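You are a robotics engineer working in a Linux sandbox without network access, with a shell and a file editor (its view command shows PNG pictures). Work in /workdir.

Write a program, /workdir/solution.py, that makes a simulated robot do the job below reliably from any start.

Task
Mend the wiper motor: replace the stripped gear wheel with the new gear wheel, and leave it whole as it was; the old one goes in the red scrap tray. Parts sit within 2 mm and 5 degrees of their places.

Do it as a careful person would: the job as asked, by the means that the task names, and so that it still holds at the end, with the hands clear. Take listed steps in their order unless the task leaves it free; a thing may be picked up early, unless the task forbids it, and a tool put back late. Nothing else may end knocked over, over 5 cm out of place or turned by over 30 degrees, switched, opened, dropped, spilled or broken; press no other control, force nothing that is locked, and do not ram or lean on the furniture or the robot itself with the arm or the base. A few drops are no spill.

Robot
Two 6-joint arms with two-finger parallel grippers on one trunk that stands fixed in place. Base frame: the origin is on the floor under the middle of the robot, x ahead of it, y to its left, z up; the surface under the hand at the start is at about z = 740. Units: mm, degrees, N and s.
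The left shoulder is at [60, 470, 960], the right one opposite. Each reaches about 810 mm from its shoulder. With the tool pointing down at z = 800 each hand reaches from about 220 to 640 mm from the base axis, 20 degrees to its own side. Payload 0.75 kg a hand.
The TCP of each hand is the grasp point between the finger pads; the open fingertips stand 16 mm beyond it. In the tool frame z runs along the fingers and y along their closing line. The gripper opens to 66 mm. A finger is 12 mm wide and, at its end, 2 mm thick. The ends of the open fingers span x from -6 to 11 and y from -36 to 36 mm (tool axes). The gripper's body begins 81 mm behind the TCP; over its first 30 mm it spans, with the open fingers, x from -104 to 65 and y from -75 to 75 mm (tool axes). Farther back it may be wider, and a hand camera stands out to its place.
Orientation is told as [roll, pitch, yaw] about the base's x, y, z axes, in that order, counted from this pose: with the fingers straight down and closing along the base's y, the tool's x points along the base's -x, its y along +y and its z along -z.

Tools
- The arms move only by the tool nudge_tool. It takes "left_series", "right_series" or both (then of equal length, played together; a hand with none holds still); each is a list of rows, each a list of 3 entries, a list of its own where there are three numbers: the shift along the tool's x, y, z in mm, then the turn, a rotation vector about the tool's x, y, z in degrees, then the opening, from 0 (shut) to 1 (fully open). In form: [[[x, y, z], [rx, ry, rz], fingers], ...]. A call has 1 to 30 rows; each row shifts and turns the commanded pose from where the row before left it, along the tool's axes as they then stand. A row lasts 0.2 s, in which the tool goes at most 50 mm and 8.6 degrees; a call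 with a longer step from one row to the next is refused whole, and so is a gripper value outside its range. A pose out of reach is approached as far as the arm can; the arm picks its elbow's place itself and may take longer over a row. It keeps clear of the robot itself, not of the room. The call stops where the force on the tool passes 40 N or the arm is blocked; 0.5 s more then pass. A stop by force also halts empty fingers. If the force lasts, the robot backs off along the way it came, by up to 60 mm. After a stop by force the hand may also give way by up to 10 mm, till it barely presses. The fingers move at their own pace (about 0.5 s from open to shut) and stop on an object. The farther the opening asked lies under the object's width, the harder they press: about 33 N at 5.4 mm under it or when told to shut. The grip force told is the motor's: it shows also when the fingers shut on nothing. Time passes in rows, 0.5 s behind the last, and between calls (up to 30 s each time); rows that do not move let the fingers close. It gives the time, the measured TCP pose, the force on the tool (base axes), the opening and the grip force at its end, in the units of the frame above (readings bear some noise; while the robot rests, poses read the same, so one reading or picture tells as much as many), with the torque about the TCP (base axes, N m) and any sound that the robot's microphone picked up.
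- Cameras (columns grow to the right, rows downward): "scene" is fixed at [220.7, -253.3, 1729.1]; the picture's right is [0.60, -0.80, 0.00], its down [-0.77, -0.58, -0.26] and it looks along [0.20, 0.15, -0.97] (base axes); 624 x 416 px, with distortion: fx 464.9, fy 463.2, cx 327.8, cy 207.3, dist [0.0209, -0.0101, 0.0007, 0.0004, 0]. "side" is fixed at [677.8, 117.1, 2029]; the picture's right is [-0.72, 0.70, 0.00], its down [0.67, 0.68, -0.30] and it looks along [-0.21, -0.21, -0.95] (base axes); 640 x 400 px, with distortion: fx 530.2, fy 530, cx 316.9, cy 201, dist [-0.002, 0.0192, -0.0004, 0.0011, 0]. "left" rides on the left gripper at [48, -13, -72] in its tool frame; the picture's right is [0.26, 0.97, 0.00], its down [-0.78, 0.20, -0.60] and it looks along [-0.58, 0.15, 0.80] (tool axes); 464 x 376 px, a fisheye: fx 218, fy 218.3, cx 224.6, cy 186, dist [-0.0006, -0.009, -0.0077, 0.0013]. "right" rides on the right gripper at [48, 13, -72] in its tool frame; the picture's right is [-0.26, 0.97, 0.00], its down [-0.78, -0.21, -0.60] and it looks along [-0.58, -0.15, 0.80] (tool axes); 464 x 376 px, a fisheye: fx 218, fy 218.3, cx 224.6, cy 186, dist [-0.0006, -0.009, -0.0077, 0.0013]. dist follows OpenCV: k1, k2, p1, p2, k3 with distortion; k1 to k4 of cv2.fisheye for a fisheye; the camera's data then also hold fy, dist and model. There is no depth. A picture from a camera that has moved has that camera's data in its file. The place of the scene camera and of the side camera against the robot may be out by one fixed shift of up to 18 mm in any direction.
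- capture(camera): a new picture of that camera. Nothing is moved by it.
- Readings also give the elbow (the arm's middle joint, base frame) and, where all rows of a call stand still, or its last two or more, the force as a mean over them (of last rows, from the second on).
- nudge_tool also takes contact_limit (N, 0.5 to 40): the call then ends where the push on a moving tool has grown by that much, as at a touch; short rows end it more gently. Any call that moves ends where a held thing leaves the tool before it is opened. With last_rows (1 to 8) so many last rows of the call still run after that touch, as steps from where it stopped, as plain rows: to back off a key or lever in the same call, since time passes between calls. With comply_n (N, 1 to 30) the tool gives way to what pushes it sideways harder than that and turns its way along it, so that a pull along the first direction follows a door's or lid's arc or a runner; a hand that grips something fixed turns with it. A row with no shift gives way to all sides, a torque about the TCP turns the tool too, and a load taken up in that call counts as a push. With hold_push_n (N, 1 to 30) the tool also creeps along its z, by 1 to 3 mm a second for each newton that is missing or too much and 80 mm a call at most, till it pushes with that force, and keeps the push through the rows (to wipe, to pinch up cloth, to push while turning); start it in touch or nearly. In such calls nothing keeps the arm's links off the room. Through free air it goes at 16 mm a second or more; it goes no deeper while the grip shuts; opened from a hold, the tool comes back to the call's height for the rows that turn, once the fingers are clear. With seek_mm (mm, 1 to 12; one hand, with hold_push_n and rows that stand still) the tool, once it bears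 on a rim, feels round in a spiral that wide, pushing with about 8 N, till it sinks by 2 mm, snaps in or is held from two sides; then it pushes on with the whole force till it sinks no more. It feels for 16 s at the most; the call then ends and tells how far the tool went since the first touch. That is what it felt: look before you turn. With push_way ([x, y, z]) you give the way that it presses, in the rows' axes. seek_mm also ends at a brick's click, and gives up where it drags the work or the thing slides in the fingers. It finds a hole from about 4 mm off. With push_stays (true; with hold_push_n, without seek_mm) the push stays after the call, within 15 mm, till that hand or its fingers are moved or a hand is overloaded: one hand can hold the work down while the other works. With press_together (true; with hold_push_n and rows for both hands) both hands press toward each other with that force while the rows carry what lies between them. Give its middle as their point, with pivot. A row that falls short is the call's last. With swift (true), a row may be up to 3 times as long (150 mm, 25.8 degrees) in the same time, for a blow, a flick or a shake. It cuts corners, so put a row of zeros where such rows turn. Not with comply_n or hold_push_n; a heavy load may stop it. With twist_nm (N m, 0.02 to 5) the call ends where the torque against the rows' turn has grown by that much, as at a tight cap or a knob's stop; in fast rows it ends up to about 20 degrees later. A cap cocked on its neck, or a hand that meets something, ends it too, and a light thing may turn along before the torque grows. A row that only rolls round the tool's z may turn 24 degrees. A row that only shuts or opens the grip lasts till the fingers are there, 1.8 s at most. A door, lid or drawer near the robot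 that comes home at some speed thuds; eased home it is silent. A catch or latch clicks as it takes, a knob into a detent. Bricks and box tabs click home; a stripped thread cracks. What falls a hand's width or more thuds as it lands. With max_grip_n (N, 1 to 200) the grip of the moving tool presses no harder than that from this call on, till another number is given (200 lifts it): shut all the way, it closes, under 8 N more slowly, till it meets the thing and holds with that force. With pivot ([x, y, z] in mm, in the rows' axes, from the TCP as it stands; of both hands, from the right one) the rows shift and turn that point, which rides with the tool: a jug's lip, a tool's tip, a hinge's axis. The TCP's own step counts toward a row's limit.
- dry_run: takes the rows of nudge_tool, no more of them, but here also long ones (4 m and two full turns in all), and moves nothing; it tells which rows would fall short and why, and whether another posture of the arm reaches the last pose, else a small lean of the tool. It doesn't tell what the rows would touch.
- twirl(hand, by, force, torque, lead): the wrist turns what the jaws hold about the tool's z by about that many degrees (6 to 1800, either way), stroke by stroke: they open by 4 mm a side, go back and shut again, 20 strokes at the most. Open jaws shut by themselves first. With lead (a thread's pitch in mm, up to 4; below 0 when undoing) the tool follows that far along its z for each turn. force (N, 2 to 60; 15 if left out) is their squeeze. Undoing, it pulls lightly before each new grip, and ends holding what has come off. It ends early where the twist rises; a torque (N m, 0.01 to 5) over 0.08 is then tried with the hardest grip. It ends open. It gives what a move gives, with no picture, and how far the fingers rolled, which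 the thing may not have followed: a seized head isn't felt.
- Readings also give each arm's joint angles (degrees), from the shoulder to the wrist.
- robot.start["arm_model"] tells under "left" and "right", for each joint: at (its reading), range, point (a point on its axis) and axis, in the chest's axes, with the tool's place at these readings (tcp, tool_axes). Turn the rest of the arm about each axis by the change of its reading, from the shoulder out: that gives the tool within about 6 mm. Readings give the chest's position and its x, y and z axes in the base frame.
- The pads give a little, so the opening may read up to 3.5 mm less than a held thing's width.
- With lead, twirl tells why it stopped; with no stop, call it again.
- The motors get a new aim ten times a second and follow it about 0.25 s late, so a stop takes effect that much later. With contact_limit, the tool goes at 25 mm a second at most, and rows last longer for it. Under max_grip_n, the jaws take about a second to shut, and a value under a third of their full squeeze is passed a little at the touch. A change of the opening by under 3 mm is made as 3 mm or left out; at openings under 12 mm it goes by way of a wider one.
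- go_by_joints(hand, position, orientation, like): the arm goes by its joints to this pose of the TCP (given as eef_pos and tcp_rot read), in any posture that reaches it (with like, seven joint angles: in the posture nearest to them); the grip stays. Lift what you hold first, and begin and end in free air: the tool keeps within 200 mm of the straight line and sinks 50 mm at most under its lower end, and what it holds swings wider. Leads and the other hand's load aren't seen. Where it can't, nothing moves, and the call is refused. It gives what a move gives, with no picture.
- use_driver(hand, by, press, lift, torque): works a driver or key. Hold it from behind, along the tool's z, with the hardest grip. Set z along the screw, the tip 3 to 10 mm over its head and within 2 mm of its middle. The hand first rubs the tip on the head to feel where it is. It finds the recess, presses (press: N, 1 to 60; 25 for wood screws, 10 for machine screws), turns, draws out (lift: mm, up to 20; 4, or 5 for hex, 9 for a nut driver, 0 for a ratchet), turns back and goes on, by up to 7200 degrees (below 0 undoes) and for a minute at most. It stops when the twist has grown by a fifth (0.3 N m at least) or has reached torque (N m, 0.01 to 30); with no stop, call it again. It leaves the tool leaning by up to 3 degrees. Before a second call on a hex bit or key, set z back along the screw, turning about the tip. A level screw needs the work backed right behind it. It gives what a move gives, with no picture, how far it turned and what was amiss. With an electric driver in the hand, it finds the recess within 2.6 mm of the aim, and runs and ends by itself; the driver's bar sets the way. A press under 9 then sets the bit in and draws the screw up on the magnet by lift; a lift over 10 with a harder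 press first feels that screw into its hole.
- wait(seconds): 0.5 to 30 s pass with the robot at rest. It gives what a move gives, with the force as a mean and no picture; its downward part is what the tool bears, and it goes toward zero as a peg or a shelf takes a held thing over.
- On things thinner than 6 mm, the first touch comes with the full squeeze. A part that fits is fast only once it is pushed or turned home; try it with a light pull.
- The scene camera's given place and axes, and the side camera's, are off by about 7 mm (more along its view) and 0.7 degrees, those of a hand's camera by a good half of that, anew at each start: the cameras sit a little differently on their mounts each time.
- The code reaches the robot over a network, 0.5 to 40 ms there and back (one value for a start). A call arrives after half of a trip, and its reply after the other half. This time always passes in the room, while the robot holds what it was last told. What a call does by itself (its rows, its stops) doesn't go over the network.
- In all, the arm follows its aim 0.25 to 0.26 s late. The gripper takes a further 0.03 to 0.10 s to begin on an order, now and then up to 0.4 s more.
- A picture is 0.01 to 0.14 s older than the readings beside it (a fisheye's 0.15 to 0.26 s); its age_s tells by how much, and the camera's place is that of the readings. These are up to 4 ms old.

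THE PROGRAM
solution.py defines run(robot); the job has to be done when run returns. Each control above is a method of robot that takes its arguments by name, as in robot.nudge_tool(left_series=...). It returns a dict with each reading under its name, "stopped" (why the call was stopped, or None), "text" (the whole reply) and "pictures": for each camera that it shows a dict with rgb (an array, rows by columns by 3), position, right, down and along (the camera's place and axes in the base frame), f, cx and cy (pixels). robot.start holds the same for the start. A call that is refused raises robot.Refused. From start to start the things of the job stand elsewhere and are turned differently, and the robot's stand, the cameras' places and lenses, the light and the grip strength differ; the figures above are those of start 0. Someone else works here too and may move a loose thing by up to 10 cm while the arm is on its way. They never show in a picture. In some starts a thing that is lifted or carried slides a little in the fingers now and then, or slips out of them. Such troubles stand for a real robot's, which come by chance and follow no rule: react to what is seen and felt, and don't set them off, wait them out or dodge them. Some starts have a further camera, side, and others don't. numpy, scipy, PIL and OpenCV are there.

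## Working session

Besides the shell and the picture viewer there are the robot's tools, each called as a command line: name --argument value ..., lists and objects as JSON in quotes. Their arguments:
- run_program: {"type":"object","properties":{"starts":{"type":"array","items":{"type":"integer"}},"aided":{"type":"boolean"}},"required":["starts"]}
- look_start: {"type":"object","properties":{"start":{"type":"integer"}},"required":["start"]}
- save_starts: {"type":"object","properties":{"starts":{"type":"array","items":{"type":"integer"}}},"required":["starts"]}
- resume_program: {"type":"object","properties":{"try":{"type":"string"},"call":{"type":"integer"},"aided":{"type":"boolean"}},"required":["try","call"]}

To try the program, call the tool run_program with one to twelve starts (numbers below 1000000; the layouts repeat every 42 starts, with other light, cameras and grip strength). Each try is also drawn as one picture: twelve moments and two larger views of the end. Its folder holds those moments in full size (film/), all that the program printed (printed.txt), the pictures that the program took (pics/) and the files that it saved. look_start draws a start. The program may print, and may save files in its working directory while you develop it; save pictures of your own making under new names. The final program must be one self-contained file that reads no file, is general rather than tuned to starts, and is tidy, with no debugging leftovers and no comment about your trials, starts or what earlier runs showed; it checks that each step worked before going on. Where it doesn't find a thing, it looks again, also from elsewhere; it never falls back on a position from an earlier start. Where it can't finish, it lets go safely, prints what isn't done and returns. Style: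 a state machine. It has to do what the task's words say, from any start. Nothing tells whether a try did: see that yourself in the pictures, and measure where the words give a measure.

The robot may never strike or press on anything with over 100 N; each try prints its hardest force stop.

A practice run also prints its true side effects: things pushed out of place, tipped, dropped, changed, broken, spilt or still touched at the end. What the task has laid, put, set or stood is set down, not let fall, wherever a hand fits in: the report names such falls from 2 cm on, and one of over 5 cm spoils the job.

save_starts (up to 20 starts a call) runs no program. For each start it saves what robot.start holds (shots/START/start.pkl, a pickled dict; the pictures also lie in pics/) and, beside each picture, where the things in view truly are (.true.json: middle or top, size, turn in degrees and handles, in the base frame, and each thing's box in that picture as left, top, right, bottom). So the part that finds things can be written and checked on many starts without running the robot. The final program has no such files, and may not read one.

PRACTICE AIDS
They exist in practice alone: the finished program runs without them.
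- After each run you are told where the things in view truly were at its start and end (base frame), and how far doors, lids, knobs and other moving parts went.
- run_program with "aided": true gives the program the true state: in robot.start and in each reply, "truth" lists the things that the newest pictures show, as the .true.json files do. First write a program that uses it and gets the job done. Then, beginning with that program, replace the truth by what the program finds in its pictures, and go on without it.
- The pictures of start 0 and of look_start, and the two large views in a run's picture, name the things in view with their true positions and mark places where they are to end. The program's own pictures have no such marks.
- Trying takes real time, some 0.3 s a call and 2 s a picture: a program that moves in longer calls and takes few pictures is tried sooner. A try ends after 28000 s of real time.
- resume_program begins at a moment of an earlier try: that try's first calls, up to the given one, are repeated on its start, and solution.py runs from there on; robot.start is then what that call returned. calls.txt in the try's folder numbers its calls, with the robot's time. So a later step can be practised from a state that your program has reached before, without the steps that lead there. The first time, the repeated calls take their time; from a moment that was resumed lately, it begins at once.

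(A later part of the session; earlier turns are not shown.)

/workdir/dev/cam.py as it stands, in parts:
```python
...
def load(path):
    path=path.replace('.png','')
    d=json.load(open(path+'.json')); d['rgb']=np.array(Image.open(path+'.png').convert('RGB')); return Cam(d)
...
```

```bash
cd /workdir && cut -c1-330 runs/007_start0/printed.txt | sed 's/  */ /g' | head -150 | cut -c1-300 | grep -v 'go miss' | head -70; ls runs/007_start0 runs/007_start0/pics | head -30
```

```text
cam Fit(values=array([ 1.55565983, 0.43481055, -3.62585936, 0.010013 , 0.01136188, 0.11392159]), spread=array([0.22888731, 0.31347462, 0.34074398, 0.14464252, 0.17363191, 0.13332905]), found=[62], sought=[62])
0 first tip [-29.1 -50.6 919.4] err [ 0.67 -1.38 -2.04 -2.3 -2.15 1.49] sp [0.28 0.28 0.41 0.09 0.09 0.08] [136, 68, 44] F [0.5 1.9 1.4] gap 65.9 {'new ': ([321.0, -183.0, 779.0], 0), 'gear': ([427.0, -41.0, 805.0], 1), 'wipe': ([442.0, -87.0, 778.0], 1)}
1 survey tip [ -98.1 -142.1 900.8] err [ 1.9 -2.77 -0.93 -2.42 -1.73 1.87] sp [0.29 0.39 0.29 0.08 0.1 0.07] [138, 66, 57] F [1.5 1.1 0.7] gap 65.9 {'new ': ([321.0, -183.0, 779.0], 0), 'gear': ([427.0, -41.0, 805.0], 1), 'wipe': ([442.0, -87.0, 778.0], 1)}
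2 survey tip [-101.5 -139.1 849.1] err [ 0.15 -1.56 -1.95 -1.85 -1.5 2.59] sp [0.21 0.42 0.27 0.08 0.11 0.09] [115, 57, 44] F [-1.3 -3. 0. ] gap 65.9 {'new ': ([321.0, -183.0, 779.0], 0), 'gear': ([427.0, -41.0, 805.0], 1), 'wipe': ([442.0, -87.0, 778.0], 1)}
3 survey tip [ 0.2 -219. 851.6] err [ 0.17 -0.14 -0.51 -2.41 -1.12 2.35] sp [0.54 0.45 0.42 0.15 0.12 0.15] [50, 21, 19] F [ 0.2 -0.1 0.8] gap 65.9 {'new ': ([321.0, -183.0, 779.0], 0), 'gear': ([427.0, -41.0, 805.0], 1), 'wipe': ([442.0, -87.0, 778.0], 1)}
4 survey tip [-61.5 59.5 845.2] err [-0.84 -1.2 -4.11 -1.91 -2.25 2.04] sp [0.18 0.21 0.3 0.07 0.09 0.11] [87, 34, 43] F [-0.4 -0.3 -0.8] gap 65.9 {'new ': ([321.0, -183.0, 779.0], 0), 'gear': ([427.0, -41.0, 805.0], 1), 'wipe': ([442.0, -87.0, 778.0], 1)}
5 survey tip [ -0.2 -1.3 870.7] err [-1.45 -2.71 -3.99 -2.24 -1.53 1.52] sp [0.24 0.22 0.24 0.07 0.09 0.12] [83, 38, 29] F [-1. -1. 0.1] gap 65.9 {'new ': ([321.0, -183.0, 779.0], 0), 'gear': ([427.0, -41.0, 805.0], 1), 'wipe': ([442.0, -87.0, 778.0], 1)}
6 survey tip [ 2.5 2.7 873.3] err [ 1.12 -1.75 -1.92 -2.35 -2.42 1.04] sp [0.22 0.19 0.31 0.08 0.12 0.11] [73, 58, 37] F [-2.4 -3. -0.2] gap 65.9 {'new ': ([321.0, -183.0, 779.0], 0), 'gear': ([427.0, -41.0, 805.0], 1), 'wipe': ([442.0, -87.0, 778.0], 1)}
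7 survey tip [ -2.5 1.3 847.5] err [-1.93 1.01 -4.05 -1.81 -2.02 2.66] sp [0.16 0.2 0.23 0.06 0.07 0.09] [110, 43, 42] F [ 0.8 1.3 -0.1] gap 65.9 {'new ': ([321.0, -183.0, 779.0], 0), 'gear': ([427.0, -41.0, 805.0], 1), 'wipe': ([442.0, -87.0, 778.0], 1)}
8 survey tip [ 1.6 -1.5 840.7] err [-0.39 -0.4 -2.7 -1.91 -2.07 1.96] sp [0.15 0.14 0.17 0.07 0.08 0.07] [112, 62, 35] F [2.5 2.4 1.1] gap 65.9 {'new ': ([321.0, -183.0, 779.0], 0), 'gear': ([427.0, -41.0, 805.0], 1), 'wipe': ([442.0, -87.0, 778.0], 1)}
9 cover above tip [ -0.2 -0.8 825.1] err [-0.58 -1.12 -3.36 -2.18 -2.18 2.06] sp [0.17 0.15 0.19 0.07 0.08 0.07] [99, 58] F [-0.4 -0.1 0.5] gap 56.1 {'new ': ([321.0, -183.0, 779.0], 0), 'gear': ([427.0, -41.0, 805.0], 1), 'wipe': ([442.0, -87.0, 778.0], 1)}
10 cover down tip [ 0.1 -0. 806.6] err [-0.21 -1.11 -3.04 -2.06 -2.06 2.27] sp [0.18 0.17 0.18 0.07 0.07 0.08] [91, 40] F [-2.4 -1.3 0.2] gap 56.1 {'new ': ([321.0, -183.0, 779.0], 0), 'gear': ([427.0, -41.0, 805.0], 1), 'wipe': ([442.0, -87.0, 778.0], 1)}
11 cover shut tip [ 0.8 -0.2 806.2] err [ 0.06 -1.22 -3.04 -1.94 -2.04 2.26] sp [0.17 0.17 0.17 0.08 0.07 0.08] [88, 41] F [-2.1 -1.6 -0.7] gap 36.5 {'new ': ([321.0, -183.0, 779.0], 0), 'gear': ([427.0, -41.0, 805.0], 1), 'wipe': ([442.0, -87.0, 778.0], 1)}
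12 cover lift tip [ 0.2 -0.3 806.6] err [ 0.3 -0.83 -2.85 -2.02 -2.05 2.23] sp [0.2 0.19 0.19 0.08 0.07 0.08] [88, 38] F [ 3.9 3.7 -4.1] gap 36.5 {'new ': ([321.0, -183.0, 779.0], 0), 'gear': ([426.0, -41.0, 805.0], 1), 'wipe': ([441.0, -87.0, 779.0], 1)}
13 cover lift tip [ 0.2 0.7 817.1] err [ 1.12 0.27 -2.97 -1.74 -2.21 2.06] sp [0.19 0.18 0.19 0.08 0.08 0.08] [91, 43] F [-3.4 -3.9 -0.6] gap 36.5 {'new ': ([321.0, -183.0, 779.0], 0), 'gear': ([426.0, -41.0, 815.0], 1), 'stri': ([426.0, -41.0, 783.0], 1), 'wipe': ([441.0, -87.0, 778.0], 1)}
14 cover lift tip [ -0.4 0.5 821.4] err [ 0.28 -0.32 -2.62 -2.01 -2. 2.12] sp [0.19 0.18 0.19 0.08 0.08 0.08] [93, 50] F [-1. -0.8 0.6] gap 36.5 {'new ': ([321.0, -183.0, 779.0], 0), 'gear': ([426.0, -41.0, 820.0], 1), 'stri': ([426.0, -41.0, 783.0], 1), 'wipe': ([441.0, -87.0, 778.0], 1)}
15 cover lift tip [ 0.5 -1.3 828.8] err [ 0.46 -0.94 -2.85 -2.02 -2.07 2.03] sp [0.17 0.16 0.2 0.08 0.08 0.08] [95, 60] F [2.2 1.9 1. ] gap 36.5 {'new ': ([321.0, -183.0, 779.0], 0), 'gear': ([427.0, -42.0, 827.0], 1), 'stri': ([426.0, -41.0, 783.0], 1), 'wipe': ([441.0, -87.0, 778.0], 1)}
16 cover lift tip [ -0.3 1.8 845.2] err [ 1.02 -0.09 -2.94 -1.83 -2.15 1.92] sp [0.21 0.19 0.23 0.08 0.09 0.08] [99, 62] F [-1.1 -2. -1.5] gap 36.5 {'new ': ([321.0, -183.0, 779.0], 0), 'cont': ([426.0, -41.0, 801.0], 1), 'gear': ([426.0, -40.0, 843.0], 1), 'stri': ([426.0, -41.0, 783.0], 1), 'wipe'
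17 cover carried tip [-71.4 39.7 840.4] err [ 0.89 -1.66 -3.4 -1.91 -2.35 1.98] sp [0.23 0.36 0.43 0.08 0.11 0.13] [89, 43] F [-0.6 0.8 0.1] gap 36.5 {'new ': ([321.0, -183.0, 779.0], 0), 'cont': ([426.0, -41.0, 801.0], 1), 'gear': ([355.0, -1.0, 839.0], 1), 'stri': ([426.0, -41.0, 783.0], 1), 'wipe
18 cover low tip [-69.7 44. 788. ] err [-0.11 -1.62 -2.03 -1.89 -1.74 2.05] sp [0.19 0.31 0.37 0.15 0.22 0.14] [54, 13] F [-6.3 -7.3 11. ] gap 36.5 {'new ': ([321.0, -183.0, 779.0], 0), 'cont': ([427.0, -41.0, 800.0], 1), 'gear': ([357.0, 3.0, 786.0], 3), 'stri': ([426.0, -41.0, 783.0], 1), 'wipe': 
19 cover down tip [-68. 45. 786.7] err [ 0.07 -2.56 -2.01 -1.66 -1.7 2.14] sp [0.19 0.3 0.35 0.14 0.2 0.15] [53, 15] F [-7.8 -7.8 20.7] gap 36.5 {'new ': ([321.0, -183.0, 779.0], 0), 'cont': ([427.0, -41.0, 800.0], 0), 'gear': ([359.0, 5.0, 785.0], 4), 'stri': ([427.0, -40.0, 783.0], 0), 'wipe': ([4
20 cover down tip [-66.3 47.1 787.1] err [ 0.07 -2.55 -1.62 -1.57 -1.49 2.03] sp [0.17 0.32 0.34 0.12 0.15 0.14] [53, 14] F [-8.7 -9.8 23.5] gap 36.5 {'new ': ([321.0, -183.0, 779.0], 0), 'cont': ([427.0, -40.0, 800.0], 0), 'gear': ([360.0, 8.0, 785.0], 4), 'stri': ([427.0, -40.0, 783.0], 0), 'wipe'
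21 cover down tip [-66. 47.5 786.7] err [-0.13 -2.98 -1.95 -1.54 -1.61 2.04] sp [0.16 0.32 0.34 0.11 0.15 0.14] [55, 13] F [-10.4 -11. 25.9] gap 36.5 {'new ': ([321.0, -183.0, 779.0], 0), 'cont': ([428.0, -40.0, 800.0], 0), 'gear': ([361.0, 8.0, 785.0], 5), 'stri': ([428.0, -40.0, 783.0], 0), 'wipe'
22 cover down tip [-69.5 45.1 763.7] err [-0.17 -2.38 -3.1 -1.74 -1.82 2.17] sp [0.15 0.39 0.34 0.14 0.21 0.19] [47, 8] F [-3.3 -2.9 8.6] gap 36.3 {'new ': ([321.0, -183.0, 779.0], 0), 'cont': ([428.0, -41.0, 801.0], 1), 'gear': ([357.0, 5.0, 763.0], 1), 'stri': ([428.0, -40.0, 783.0], 1), 'wipe': (
23 cover left tip [-70.6 38.6 789.5] err [ 0.07 -2.14 -2.69 -1.72 -1.92 2.34] sp [0.17 0.37 0.36 0.09 0.15 0.19] [67, 14] F [-2.6 -4.3 0.4] gap 56.5 {'new ': ([321.0, -183.0, 779.0], 0), 'cont': ([428.0, -41.0, 801.0], 1), 'gear': ([350.0, 10.0, 762.0], 0), 'stri': ([428.0, -41.0, 783.0], 1), 'wipe'
24 cover left tip [-70.2 38.7 838.5] err [-0.03 -2.44 -3.44 -1.79 -2.28 2.05] sp [0.2 0.27 0.37 0.07 0.1 0.13] [97, 56] F [-0.8 -0.3 0.7] gap 56.5 {'new ': ([321.0, -183.0, 779.0], 0), 'cont': ([428.0, -41.0, 801.0], 1), 'gear': ([350.0, 10.0, 762.0], 0), 'stri': ([428.0, -41.0, 783.0], 1), 'wipe': 
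25 open tip [ -0.1 -0.3 846.8] err [-0.04 -1.91 -3.58 -2.18 -2.15 1.89] sp [0.2 0.2 0.27 0.08 0.09 0.09] [110, 48] F [-3.6 -4.1 -0.1] gap 56.5 {'new ': ([321.0, -183.0, 779.0], 0), 'cont': ([428.0, -41.0, 801.0], 1), 'gear': ([350.0, 10.0, 762.0], 0), 'stri': ([428.0, -41.0, 783.0], 1), 'wipe': ([44
26 disc above tip [ 0.6 1.1 820.1] err [-0.32 -1.03 -2.59 -1.98 -2.05 2.23] sp [0.19 0.2 0.22 0.07 0.08 0.09] [95, 40] F [-1.4 -1.9 0.4] gap 42.4 {'new ': ([321.0, -183.0, 779.0], 0), 'cont': ([428.0, -41.0, 801.0], 1), 'gear': ([350.0, 10.0, 762.0], 0), 'stri': ([428.0, -41.0, 783.0], 1), 'wipe': (
27 disc down tip [ 1.2 -1.1 797.9] err [ 0. -1.64 -3. -1.95 -2.01 2.37] sp [0.21 0.23 0.2 0.08 0.08 0.1 ] [86, 29] F [-1.6 -1.5 1. ] gap 42.4 {'new ': ([321.0, -183.0, 779.0], 0), 'cont': ([428.0, -41.0, 801.0], 1), 'gear': ([350.0, 10.0, 762.0], 0), 'stri': ([428.0, -41.0, 783.0], 1), 'wipe': ([442
28 disc shut tip [ 0.2 -1.2 798.2] err [ 0.02 -1.57 -3.2 -1.93 -2.01 2.42] sp [0.18 0.22 0.18 0.08 0.08 0.1 ] [87, 35] F [-1.2 -1.6 -0.8] gap 25.4 {'new ': ([321.0, -183.0, 779.0], 0), 'cont': ([427.0, -41.0, 801.0], 1), 'gear': ([350.0, 10.0, 762.0], 0), 'stri': ([427.0, -40.0, 783.0], 1), 'wipe': 
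29 disc lift tip [ 0.7 0.1 802.1] err [ 0.43 -0.45 -2.83 -1.64 -2.1 2.41] sp [0.18 0.24 0.18 0.08 0.08 0.1 ] [88, 36] F [-2. -1.3 -0.2] gap 25.2 {'new ': ([321.0, -183.0, 779.0], 0), 'cont': ([427.0, -41.0, 805.0], 1), 'gear': ([350.0, 10.0, 762.0], 0), 'stri': ([427.0, -40.0, 783.0], 1), 'wipe': ([
30 disc lift tip [ 0. -0.2 805.1] err [ 0.46 -0.72 -2.95 -1.96 -2.08 2.3 ] sp [0.18 0.21 0.19 0.08 0.08 0.09] [85, 36] F [-1.7 -1.5 -0.1] gap 25.2 {'new ': ([321.0, -183.0, 779.0], 0), 'cont': ([427.0, -41.0, 808.0], 1), 'gear': ([350.0, 10.0, 762.0], 0), 'stri': ([427.0, -40.0, 783.0], 1), 'wipe': 
31 disc lift tip [ -0.6 -0.3 814.1] err [ 0.17 -1.25 -3.04 -2.01 -2.16 2.3 ] sp [0.16 0.22 0.2 0.08 0.08 0.1 ] [90, 47] F [-1.9 -2.2 -0.1] gap 25.2 {'new ': ([321.0, -183.0, 779.0], 0), 'cont': ([426.0, -40.0, 817.0], 1), 'gear': ([350.0, 10.0, 762.0], 0), 'stri': ([427.0, -40.0, 783.0], 1), 'wipe':
32 disc lift tip [ 0.1 -0.9 822. ] err [ 0.32 -1.43 -3.24 -2.09 -2.22 2.23] sp [0.17 0.18 0.21 0.09 0.08 0.09] [92, 54] F [-4.1 -2.8 1.4] gap 25.2 {'new ': ([321.0, -183.0, 779.0], 0), 'cont': ([427.0, -41.0, 825.0], 1), 'gear': ([350.0, 10.0, 762.0], 0), 'stri': ([427.0, -40.0, 783.0], 1), 'wipe': 
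33 disc lift tip [ -1.1 0.9 838.6] err [ 0.08 -1.43 -2.29 -2.05 -2.29 2.11] sp [0.18 0.2 0.25 0.09 0.08 0.1 ] [94, 59] F [2.3 1.5 0.4] gap 25.2 {'new ': ([321.0, -183.0, 779.0], 0), 'cont': ([426.0, -39.0, 841.0], 1), 'gear': ([350.0, 10.0, 762.0], 0), 'stri': ([427.0, -40.0, 783.0], 1), 'wipe': ([4
34 disc carried tip [-80.1 -47.8 845.3] err [ 0.27 -1.2 -2.54 -2.08 -2.02 2.17] sp [0.25 0.48 0.38 0.1 0.13 0.1 ] [91, 38] F [-0.5 -1.1 2.5] gap 25.2 {'new ': ([321.0, -183.0, 779.0], 0), 'cont': ([347.0, -88.0, 848.0], 0), 'gear': ([350.0, 10.0, 762.0], 0), 'stri': ([427.0, -40.0, 783.0], 1), 'wipe
35 disc low tip [-80.1 -52.1 765.2] err [-0.54 -1.36 -2.39 -2.07 -2.18 2.81] sp [0.15 0.45 0.31 0.32 0.41 0.17] [34, 22] F [-1.2 -1.7 -0.2] gap 25.2 {'new ': ([321.0, -183.0, 779.0], 0), 'cont': ([347.0, -92.0, 768.0], 0), 'gear': ([350.0, 10.0, 762.0], 0), 'stri': ([427.0, -40.0, 783.0], 1), 'wipe'
36 disc down tip [-79.5 -50.4 761.2] err [-0.75 -1.65 -2.31 -1.87 -1.59 2.88] sp [0.13 0.44 0.32 0.22 0.3 0.16] [30, 22] F [-1.9 -1.5 1.5] gap 25.2 {'new ': ([321.0, -183.0, 779.0], 0), 'cont': ([348.0, -90.0, 764.0], 1), 'gear': ([350.0, 10.0, 762.0], 0), 'stri': ([427.0, -40.0, 783.0], 1), 'wipe':
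37 disc down tip [-77.8 -50.9 758.6] err [-0.73 -1.99 -2.14 -1.81 -1.41 2.87] sp [0.13 0.39 0.29 0.13 0.17 0.17] [28, 25] F [-2.3 -2.4 1.4] gap 25.2 {'new ': ([321.0, -183.0, 779.0], 0), 'cont': ([349.0, -90.0, 761.0], 0), 'gear': ([350.0, 10.0, 762.0], 0), 'stri': ([427.0, -40.0, 783.0], 1), 'wipe'
38 disc down tip [-78.5 -49.9 755.9] err [-0.88 -1.88 -2.48 -1.79 -1.56 2.86] sp [0.11 0.45 0.3 0.13 0.18 0.16] [30, 20] F [-2.6 -3.3 3.3] gap 25.2 {'new ': ([321.0, -183.0, 779.0], 0), 'cont': ([349.0, -89.0, 759.0], 0), 'gear': ([350.0, 10.0, 762.0], 0), 'stri': ([427.0, -40.0, 783.0], 1), 'wipe':
39 disc down tip [-77.3 -48.1 756.2] err [-0.66 -1.82 -2.36 -1.77 -1.48 2.88] sp [0.13 0.41 0.33 0.13 0.18 0.2 ] [28, 16] F [-2.3 -2.1 5.8] gap 25.2 {'new ': ([321.0, -183.0, 779.0], 0), 'cont': ([350.0, -87.0, 759.0], 1), 'gear': ([350.0, 10.0, 762.0], 0), 'stri': ([427.0, -40.0, 783.0], 1), 'wipe'
40 disc left tip [-77.9 -50.3 785.9] err [-0.66 -2.39 -2.65 -2.06 -1.56 2.8 ] sp [0.16 0.34 0.31 0.11 0.17 0.13] [61, 23] F [-0.4 0.9 0.4] gap 42.2 {'new ': ([321.0, -183.0, 779.0], 0), 'cont': ([346.0, -84.0, 758.0], 0), 'gear': ([350.0, 10.0, 762.0], 0), 'stri': ([427.0, -40.0, 783.0], 1), 'wipe':
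41 open tip [ -0.7 0.4 848.1] err [-0.22 -1.89 -3.14 -2.1 -2.2 2.06] sp [0.19 0.19 0.26 0.09 0.09 0.09] [98, 59] F [-1.1 -1.4 0.3] gap 42.2 {'new ': ([321.0, -183.0, 779.0], 0), 'cont': ([346.0, -84.0, 758.0], 0), 'gear': ([350.0, 10.0, 762.0], 0), 'stri': ([427.0, -40.0, 783.0], 1), 'wipe': ([442.0
42 gear above tip [ 0.8 0.2 819.6] err [-0.74 -2.26 -2.99 -2.3 -1.97 2.22] sp [0.18 0.19 0.2 0.08 0.08 0.09] [93, 49] F [1. 1.3 1.9] gap 34.2 {'new ': ([321.0, -183.0, 779.0], 0), 'cont': ([346.0, -84.0, 758.0], 0), 'gear': ([350.0, 10.0, 762.0], 0), 'stri': ([427.0, -40.0, 783.0], 1), 'wipe': ([442
43 gear down tip [ -0. 1.3 796.9] err [ 0.25 -0.75 -2.83 -2.01 -1.9 2.34] sp [0.17 0.21 0.19 0.07 0.08 0.09] [87, 38] F [-0.3 1.4 0.3] gap 34.2 {'new ': ([321.0, -183.0, 779.0], 0), 'cont': ([346.0, -84.0, 758.0], 0), 'gear': ([350.0, 10.0, 762.0], 0), 'stri': ([427.0, -40.0, 783.0], 1), 'wipe': ([4
44 gear shut tip [ 1.2 -0.6 797.4] err [-0.09 -1.68 -3.03 -1.93 -2.05 2.39] sp [0.18 0.23 0.17 0.08 0.08 0.1 ] [84, 36] F [0.3 0.4 2.7] gap 16.8 {'new ': ([321.0, -183.0, 779.0], 0), 'cont': ([346.0, -84.0, 758.0], 0), 'gear': ([350.0, 10.0, 762.0], 0), 'stri': ([428.0, -40.0, 783.0], 1), 'wipe': ([
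45 gear lift tip [ 0.8 -0. 800.1] err [ 0.21 -1.31 -3.19 -1.92 -2.13 2.43] sp [0.16 0.2 0.16 0.07 0.08 0.09] [81, 45] F [-3.3 -4. 0.1] gap 16.8 {'new ': ([321.0, -183.0, 779.0], 0), 'cont': ([346.0, -84.0, 758.0], 0), 'gear': ([350.0, 10.0, 762.0], 0), 'stri': ([427.0, -40.0, 786.0], 1), 'wipe': ([4
46 gear lift tip [ 0.8 -0.2 804.9] err [ 0.3 -1.59 -3.1 -1.93 -2.03 2.37] sp [0.16 0.2 0.18 0.08 0.08 0.09] [86, 43] F [1.9 1. 0.7] gap 16.8 {'new ': ([321.0, -183.0, 779.0], 0), 'cont': ([346.0, -84.0, 758.0], 0), 'gear': ([350.0, 10.0, 762.0], 0), 'stri': ([427.0, -40.0, 791.0], 1), 'wipe': ([441.
47 gear lift tip [ 0.4 -0.1 811. ] err [ 0.33 -1.28 -3.06 -1.87 -2.23 2.38] sp [0.17 0.21 0.19 0.08 0.08 0.09] [84, 51] F [ 0.1 -1.7 -0.7] gap 16.8 {'new ': ([321.0, -183.0, 779.0], 0), 'cont': ([346.0, -84.0, 758.0], 0), 'gear': ([350.0, 10.0, 762.0], 0), 'stri': ([427.0, -40.0, 797.0], 0), 'wipe':
48 gear lift tip [ -0. -0.8 822.1] err [-0.23 -1.13 -3.16 -1.89 -1.98 2.26] sp [0.16 0.18 0.19 0.08 0.08 0.08] [90, 56] F [-2.2 -2.3 -0.3] gap 16.8 {'new ': ([321.0, -183.0, 779.0], 0), 'cont': ([346.0, -84.0, 758.0], 0), 'gear': ([350.0, 10.0, 762.0], 0), 'stri': ([427.0, -41.0, 808.0], 0), 'wipe':
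49 gear lift tip [ -0.8 0.4 837.9] err [-0.42 -1.97 -3.75 -2.11 -2.05 2.08] sp [0.17 0.19 0.23 0.09 0.08 0.09] [94, 62] F [-3.8 -4.2 0.5] gap 16.8 {'new ': ([321.0, -183.0, 779.0], 0), 'cont': ([346.0, -84.0, 758.0], 0), 'gear': ([350.0, 10.0, 762.0], 0), 'stri': ([427.0, -39.0, 824.0], 0), 'wipe': 
50 gear carried tip [ 83.7 -218.4 874.1] err [ 0.94 -0.09 1.3 -2.55 -0.86 2.02] sp [0.35 0.44 0.46 0.09 0.18 0.1 ] [75, 35] F [2. 0.6 0.1] gap 16.8 {'new ': ([321.0, -183.0, 779.0], 0), 'cont': ([346.0, -84.0, 758.0], 0), 'gear': ([350.0, 10.0, 762.0], 0), 'stri': ([509.0, -259.0, 857.0], 1), 'wipe'
51 gear low tip [ 80.9 -222.3 802.5] err [ 0.54 0.89 0.04 -2.23 -1. 2.96] sp [0.49 0.57 0.65 0.18 0.34 0.21] [49, 34] F [-0.9 -1. 0.3] gap 16.8 {'new ': ([321.0, -183.0, 779.0], 0), 'gear': ([350.0, 10.0, 762.0], 0), 'stri': ([506.0, -263.0, 787.0], 1), 'wipe': ([441.0, -87.0, 778.0], 1)}
52 gear down tip [ 81.9 -221.8 797.8] err [ 0.99 0.86 -0.37 -2.06 -0.95 3.05] sp [0.48 0.49 0.56 0.18 0.33 0.19] [39, 33] F [ 0. -1.3 7.1] gap 16.8 {'new ': ([321.0, -183.0, 779.0], 0), 'gear': ([350.0, 10.0, 762.0], 0), 'stri': ([507.0, -262.0, 783.0], 1), 'wipe': ([441.0, -87.0, 778.0], 1)}
53 gear left tip [ 79.3 -222.7 855.7] err [ 0.98 -0.62 -0.21 -2.57 -0.62 2.34] sp [0.73 0.48 0.44 0.1 0.24 0.23] [46, 34] F [ 0.1 -0.4 0.9] gap 39.7 {'new ': ([321.0, -183.0, 779.0], 0), 'cont': ([346.0, -84.0, 758.0], 0), 'gear': ([350.0, 10.0, 762.0], 0), 'stri': ([507.0, -261.0, 783.0], 0), 'wipe
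54 empty tip [ 0.5 -1.7 856.7] err [-0.32 -1.9 -3.04 -2.23 -1.97 1.97] sp [0.19 0.2 0.27 0.09 0.08 0.09] [103, 65] F [1.8 0.7 1. ] gap 39.7 {'new ': ([321.0, -183.0, 779.0], 0), 'cont': ([346.0, -84.0, 758.0], 0), 'gear': ([350.0, 10.0, 762.0], 0), 'stri': ([507.0, -261.0, 783.0], 0), 'wipe': ([441.
55 empty tip [ -0.3 -0.1 824.9] err [-0.98 -1.2 -3.08 -2.07 -1.79 2.09] sp [0.16 0.19 0.21 0.08 0.07 0.08] [98, 53] F [ 1. 1.7 -0.5] gap 39.7 {'new ': ([321.0, -183.0, 779.0], 0), 'cont': ([346.0, -84.0, 758.0], 0), 'gear': ([350.0, 10.0, 762.0], 0), 'wipe': ([441.0, -87.0, 778.0], 1)}
56 empty tip [ 21.1 17.9 824.5] err [ 1.24 -1.62 -3.05 -2.23 -2.33 1.64] sp [0.16 0.21 0.24 0.08 0.08 0.08] [87, 47] F [-5.3 -4.4 -0.8] gap 39.7 {'new ': ([321.0, -183.0, 779.0], 0), 'cont': ([346.0, -84.0, 758.0], 0), 'gear': ([350.0, 10.0, 762.0], 0), 'wipe': ([441.0, -87.0, 778.0], 1)}
57 empty tip [ -4.3 -0.5 827.8] err [-2.43 0.99 -3.55 -1.71 -1.76 2.7 ] sp [0.22 0.22 0.19 0.07 0.07 0.09] [101, 45] F [-1.8 -2.3 0.2] gap 39.7 {'new ': ([321.0, -183.0, 779.0], 0), 'cont': ([346.0, -84.0, 758.0], 0), 'gear': ([350.0, 10.0, 762.0], 0), 'wipe': ([441.0, -87.0, 778.0], 1)}
58 empty tip [ 0.1 -1.1 830.6] err [-0.45 -1.88 -3.69 -2.36 -1.64 1.98] sp [0.27 0.25 0.19 0.08 0.1 0.16] [68, 25] F [-3.9 -3.8 -0.2] gap 39.7 {'new ': ([321.0, -183.0, 779.0], 0), 'cont': ([346.0, -84.0, 758.0], 0), 'gear': ([350.0, 10.0, 762.0], 0), 'wipe': ([441.0, -87.0, 778.0], 1)}
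runs/007_start0:
calls.txt
film
film.png
log.pkl
pics
printed.txt
solution.py

runs/007_start0/pics:
000_left.json
000_left.png
000_right.json
000_right.png
000_scene.json
000_scene.png
000_side.json
000_side.png
004_right.json
004_right.png
011_right.json
011_right.png
018_right.json
018_right.png
023_right.json
023_right.png
031_right.json
031_right.png
037_right.json
037_right.png
```

```bash
cd /workdir && cat > dev/dumplog.py <<'EOF'
import pickle,sys,numpy as np,cv2
log=pickle.load(open(sys.argv[1],'rb'))
idx=[int(i) for i in sys.argv[4].split(',')]
sc=float(sys.argv[3]); cols=int(sys.argv[5]) if len(sys.argv)>5 else 3
crop=[int(v) for v in sys.argv[6].split(',')] if len(sys.argv)>6 else None
ims=[]
for i in idx:
    im=np.array(log[i]['pic']['rgb'],np.uint8)[:,:,::-1]
    if crop: im=im[crop[1]:crop[3],crop[0]:crop[2]]
    im=cv2.resize(im,None,fx=sc,fy=sc,interpolation=cv2.INTER_CUBIC)
    cv2.putText(im,f"{i} {log[i]['tag']}",(4,16),0,0.5,(0,0,255),1)
    ims.append(im)
while len(ims)%cols: ims.append(np.zeros_like(ims[0]))
cv2.imwrite(sys.argv[2],np.vstack([np.hstack(ims[i:i+cols]) for i in range(0,len(ims),cols)]))
EOF
python3 dev/dumplog.py runs/007_start0/log.pkl /tmp/a.png 1.3 9,11,16,25,28,33,41,44,49 3
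```

```text
(no output)
```

View /tmp/a.png

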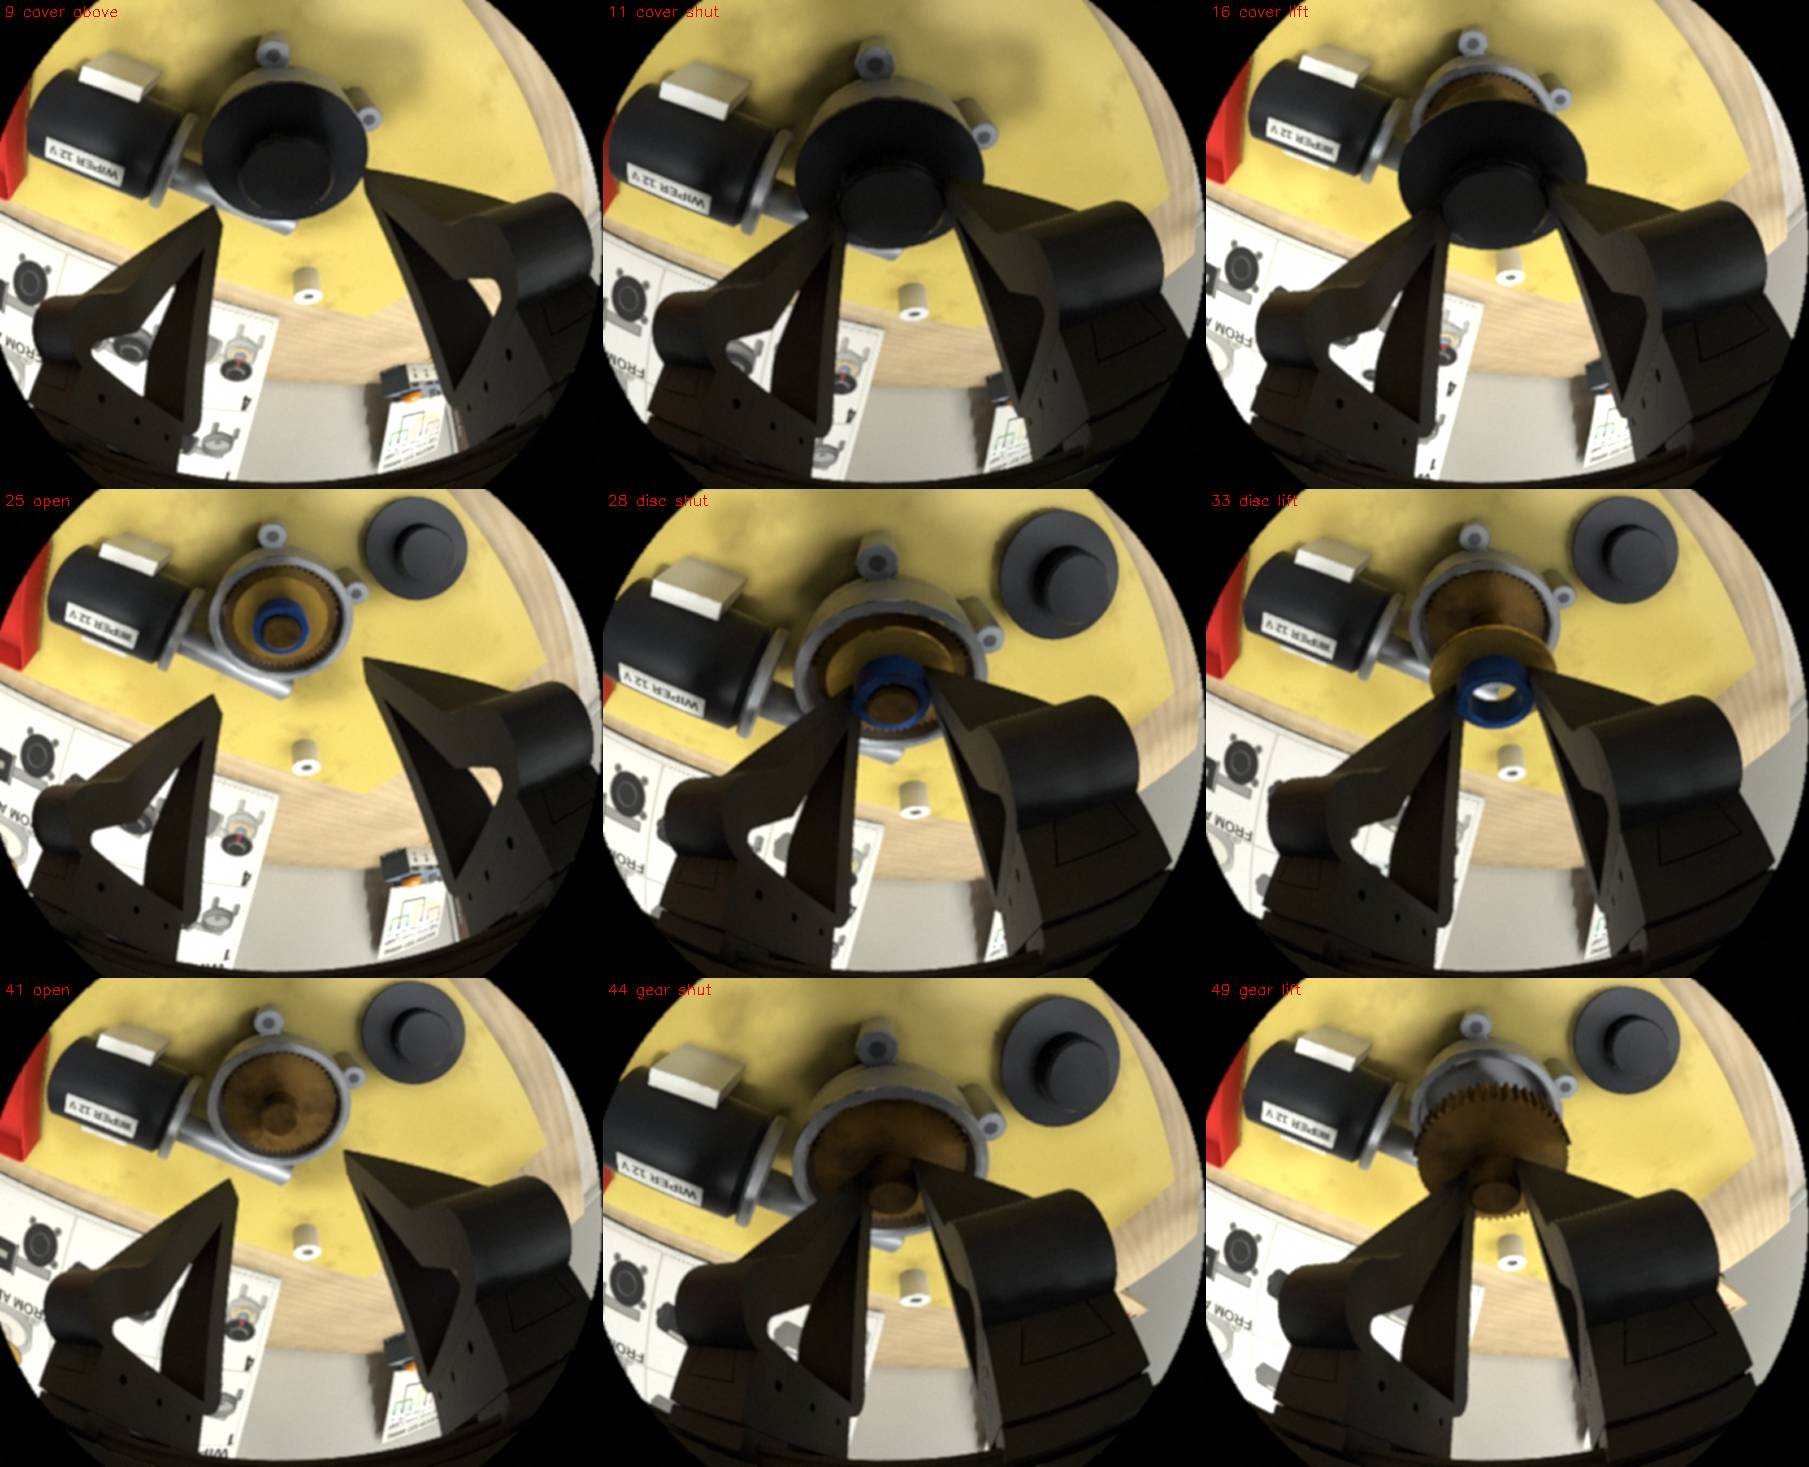

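```bash
cd /workdir && python3 dev/dumplog.py runs/007_start0/log.pkl /tmp/a.png 3 55,56,57,58 2 110,0,350,200
```

```text
(no output)
```

View /tmp/a.png

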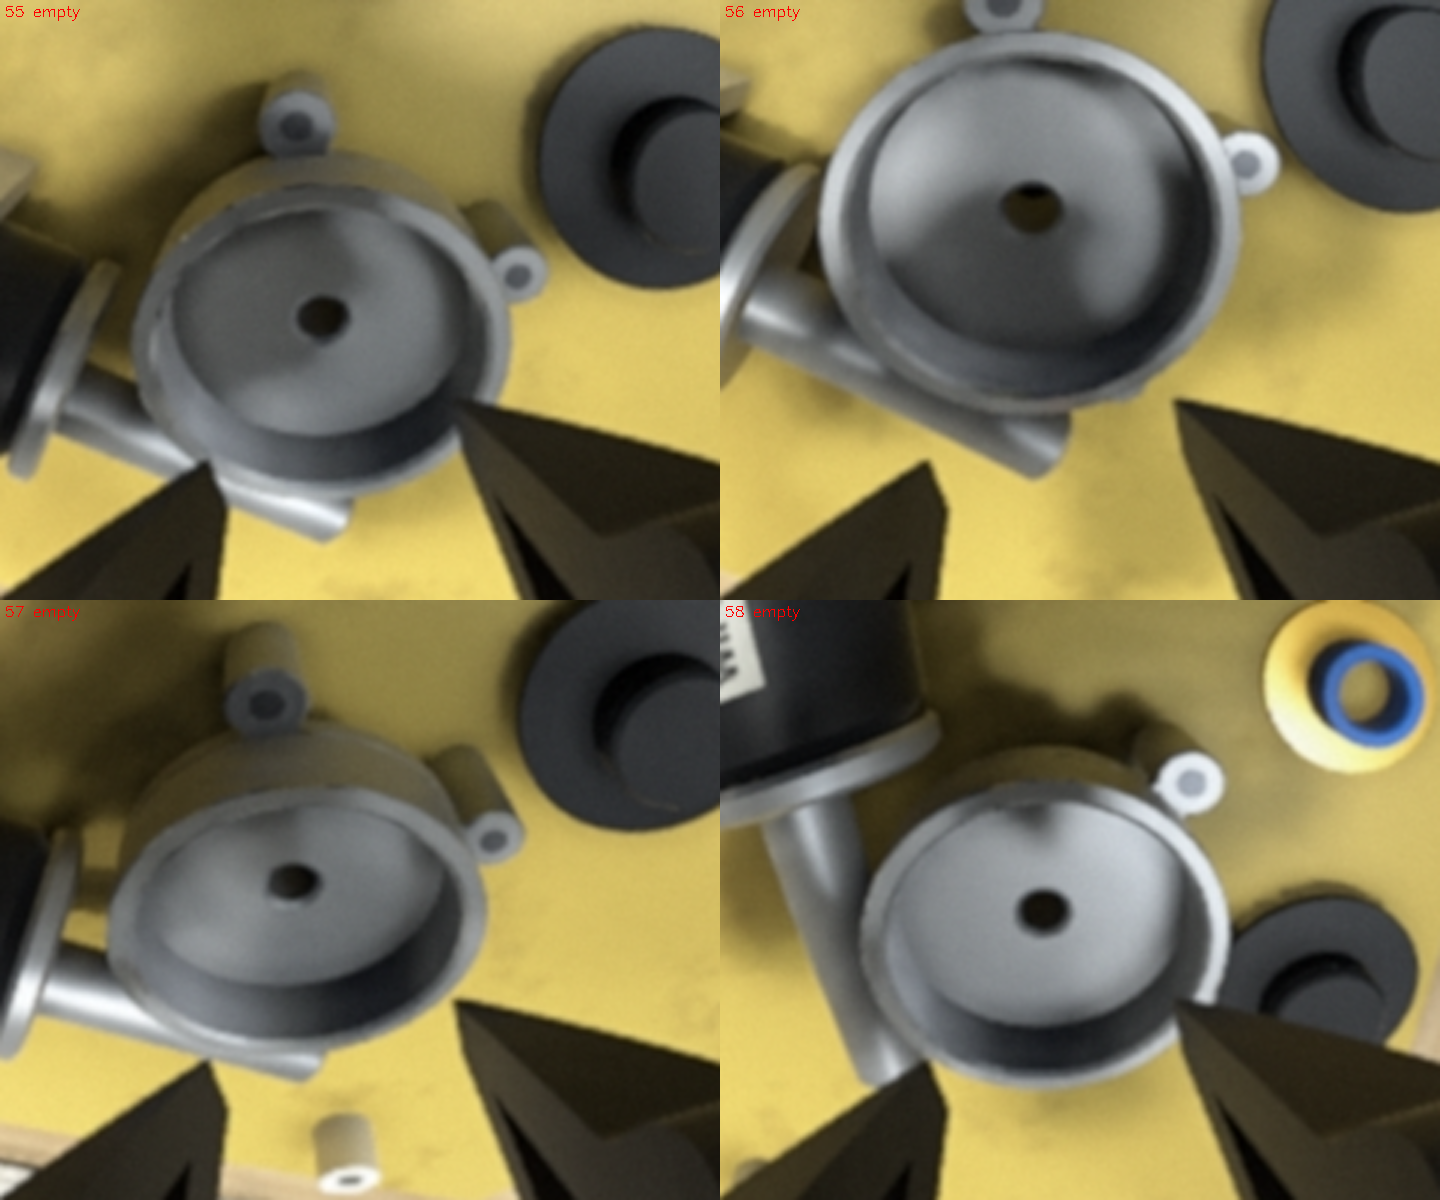

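```bash
cd /workdir && python3 dev/dumplog.py runs/007_start0/log.pkl /tmp/a.png 1.3 2,3,23,35,40,51,53,50,34 3
```

```text
(no output)
```

View /tmp/a.png

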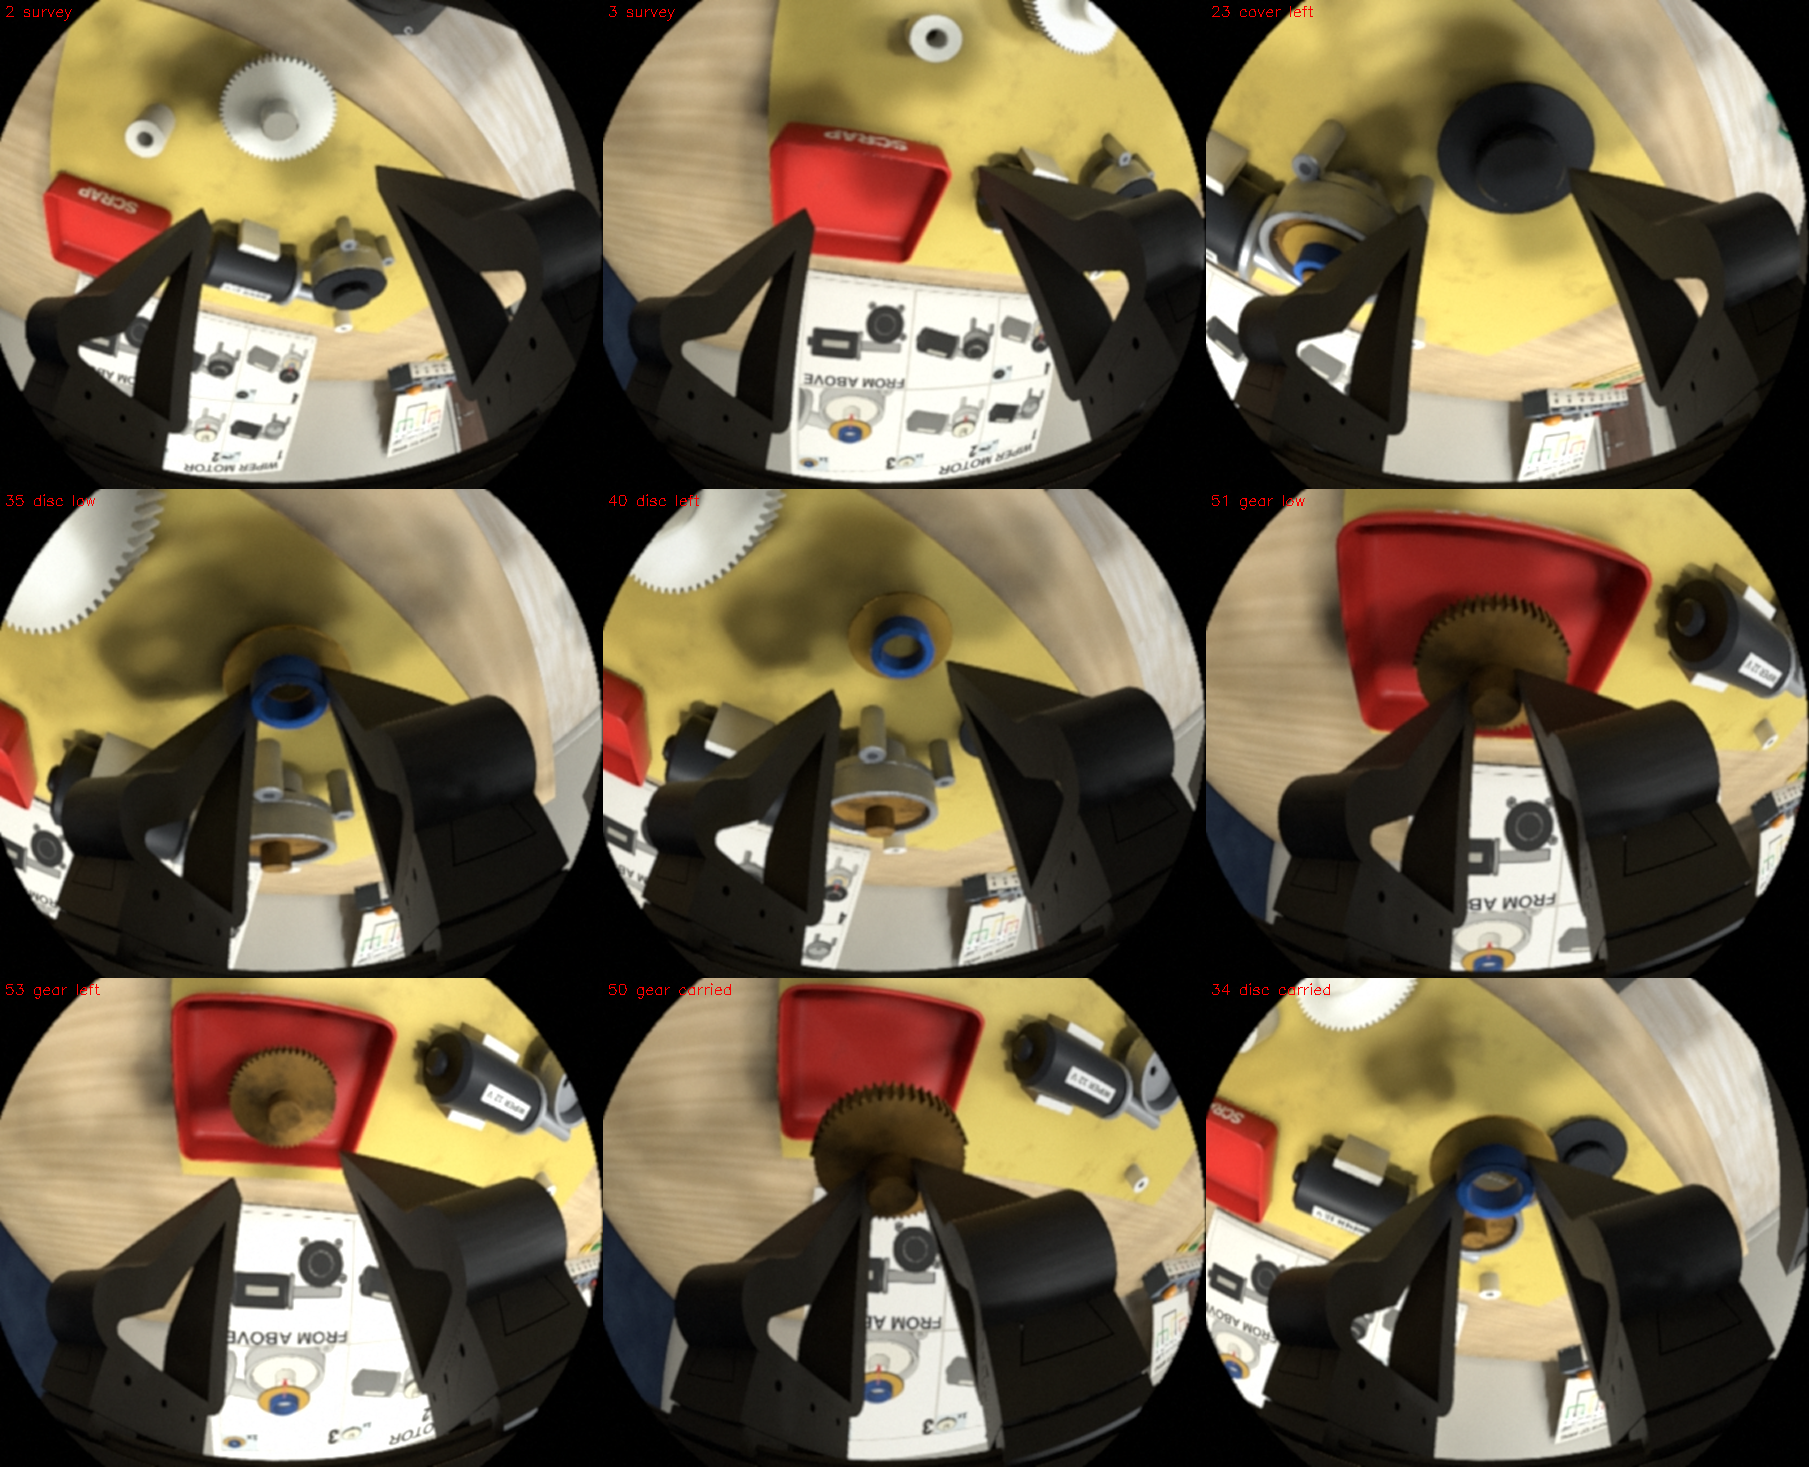

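```bash
cd /workdir && python3 - <<'EOF'
import pickle
log=pickle.load(open('runs/007_start0/log.pkl','rb'))
for t in log[16]['truth']: print(t)
print({k:v for k,v in log[0]['pic'].items() if k!='rgb'})
EOF
python3 dev/dumplog.py runs/007_start0/log.pkl /tmp/a.png 4 2,33,49,16 2 140,20,320,200
```

```text
{'name': 'new gear wheel', 'centre': [321.0, -183.0, 779.0], 'size': [59.0, 59.0, 54.0], 'yaw': -94.0, 'tilt': 0, 'foot_top_z': [752.0, 806.0]}
{'name': 'contact disc', 'centre': [426.0, -41.0, 801.0], 'size': [48.0, 48.0, 13.0], 'yaw': -90.0, 'tilt': 1, 'foot_top_z': [794.0, 807.0]}
{'name': 'gear case cover', 'centre': [426.0, -40.0, 843.0], 'size': [72.0, 72.0, 21.0], 'yaw': -90.0, 'tilt': 1, 'foot_top_z': [832.0, 855.0]}
{'name': 'stripped gear wheel', 'centre': [426.0, -41.0, 783.0], 'size': [59.0, 59.0, 54.0], 'yaw': -90.0, 'tilt': 1, 'foot_top_z': [756.0, 811.0]}
{'name': 'scrap', 'top': [507.0, -265.0, 756.0], 'size': [114.0, 104.0], 'yaw': -90.0}
{'name': 'wiper motor', 'centre': [441.0, -87.0, 778.0], 'size': [179.0, 108.0, 53.0], 'yaw': -90.0, 'tilt': 1, 'foot_top_z': [750.0, 806.0]}
{'name': 'yellow work board', 'centre': [452.0, -60.0, 761.0], 'size': [550.0, 300.0, 42.0], 'yaw': -90.0, 'tilt': 0, 'foot_top_z': [740.0, 782.0]}
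{'name': 'red scrap tray', 'centre': [507.0, -265.0, 767.0], 'size': [120.0, 110.0, 30.0], 'yaw': -90.0, 'tilt': 0, 'foot_top_z': [752.0, 782.0]}
{'name': 'wiper motor leaflet', 'centre': [751.0, -102.0, 873.0], 'size': [420.0, 193.0, 265.0], 'yaw': -93.0, 'tilt': 0, 'foot_top_z': [740.0, 1005.0]}
{'position': array([ 347.3, -125.4, 1000.7]), 'right': array([-0.552 ,  0.8327,  0.0432]), 'down': array([0.592 , 0.3549, 0.7236]), 'along': array([ 0.5872,  0.425 , -0.6889]), 'f': 218.0, 'cx': 224.6, 'cy': 186.0, 'fy': 218.3, 'dist': array([-0.0006, -0.009 , -0.0077,  0.0013]), 'model': 'fisheye', 'age_s': 0.216}
```

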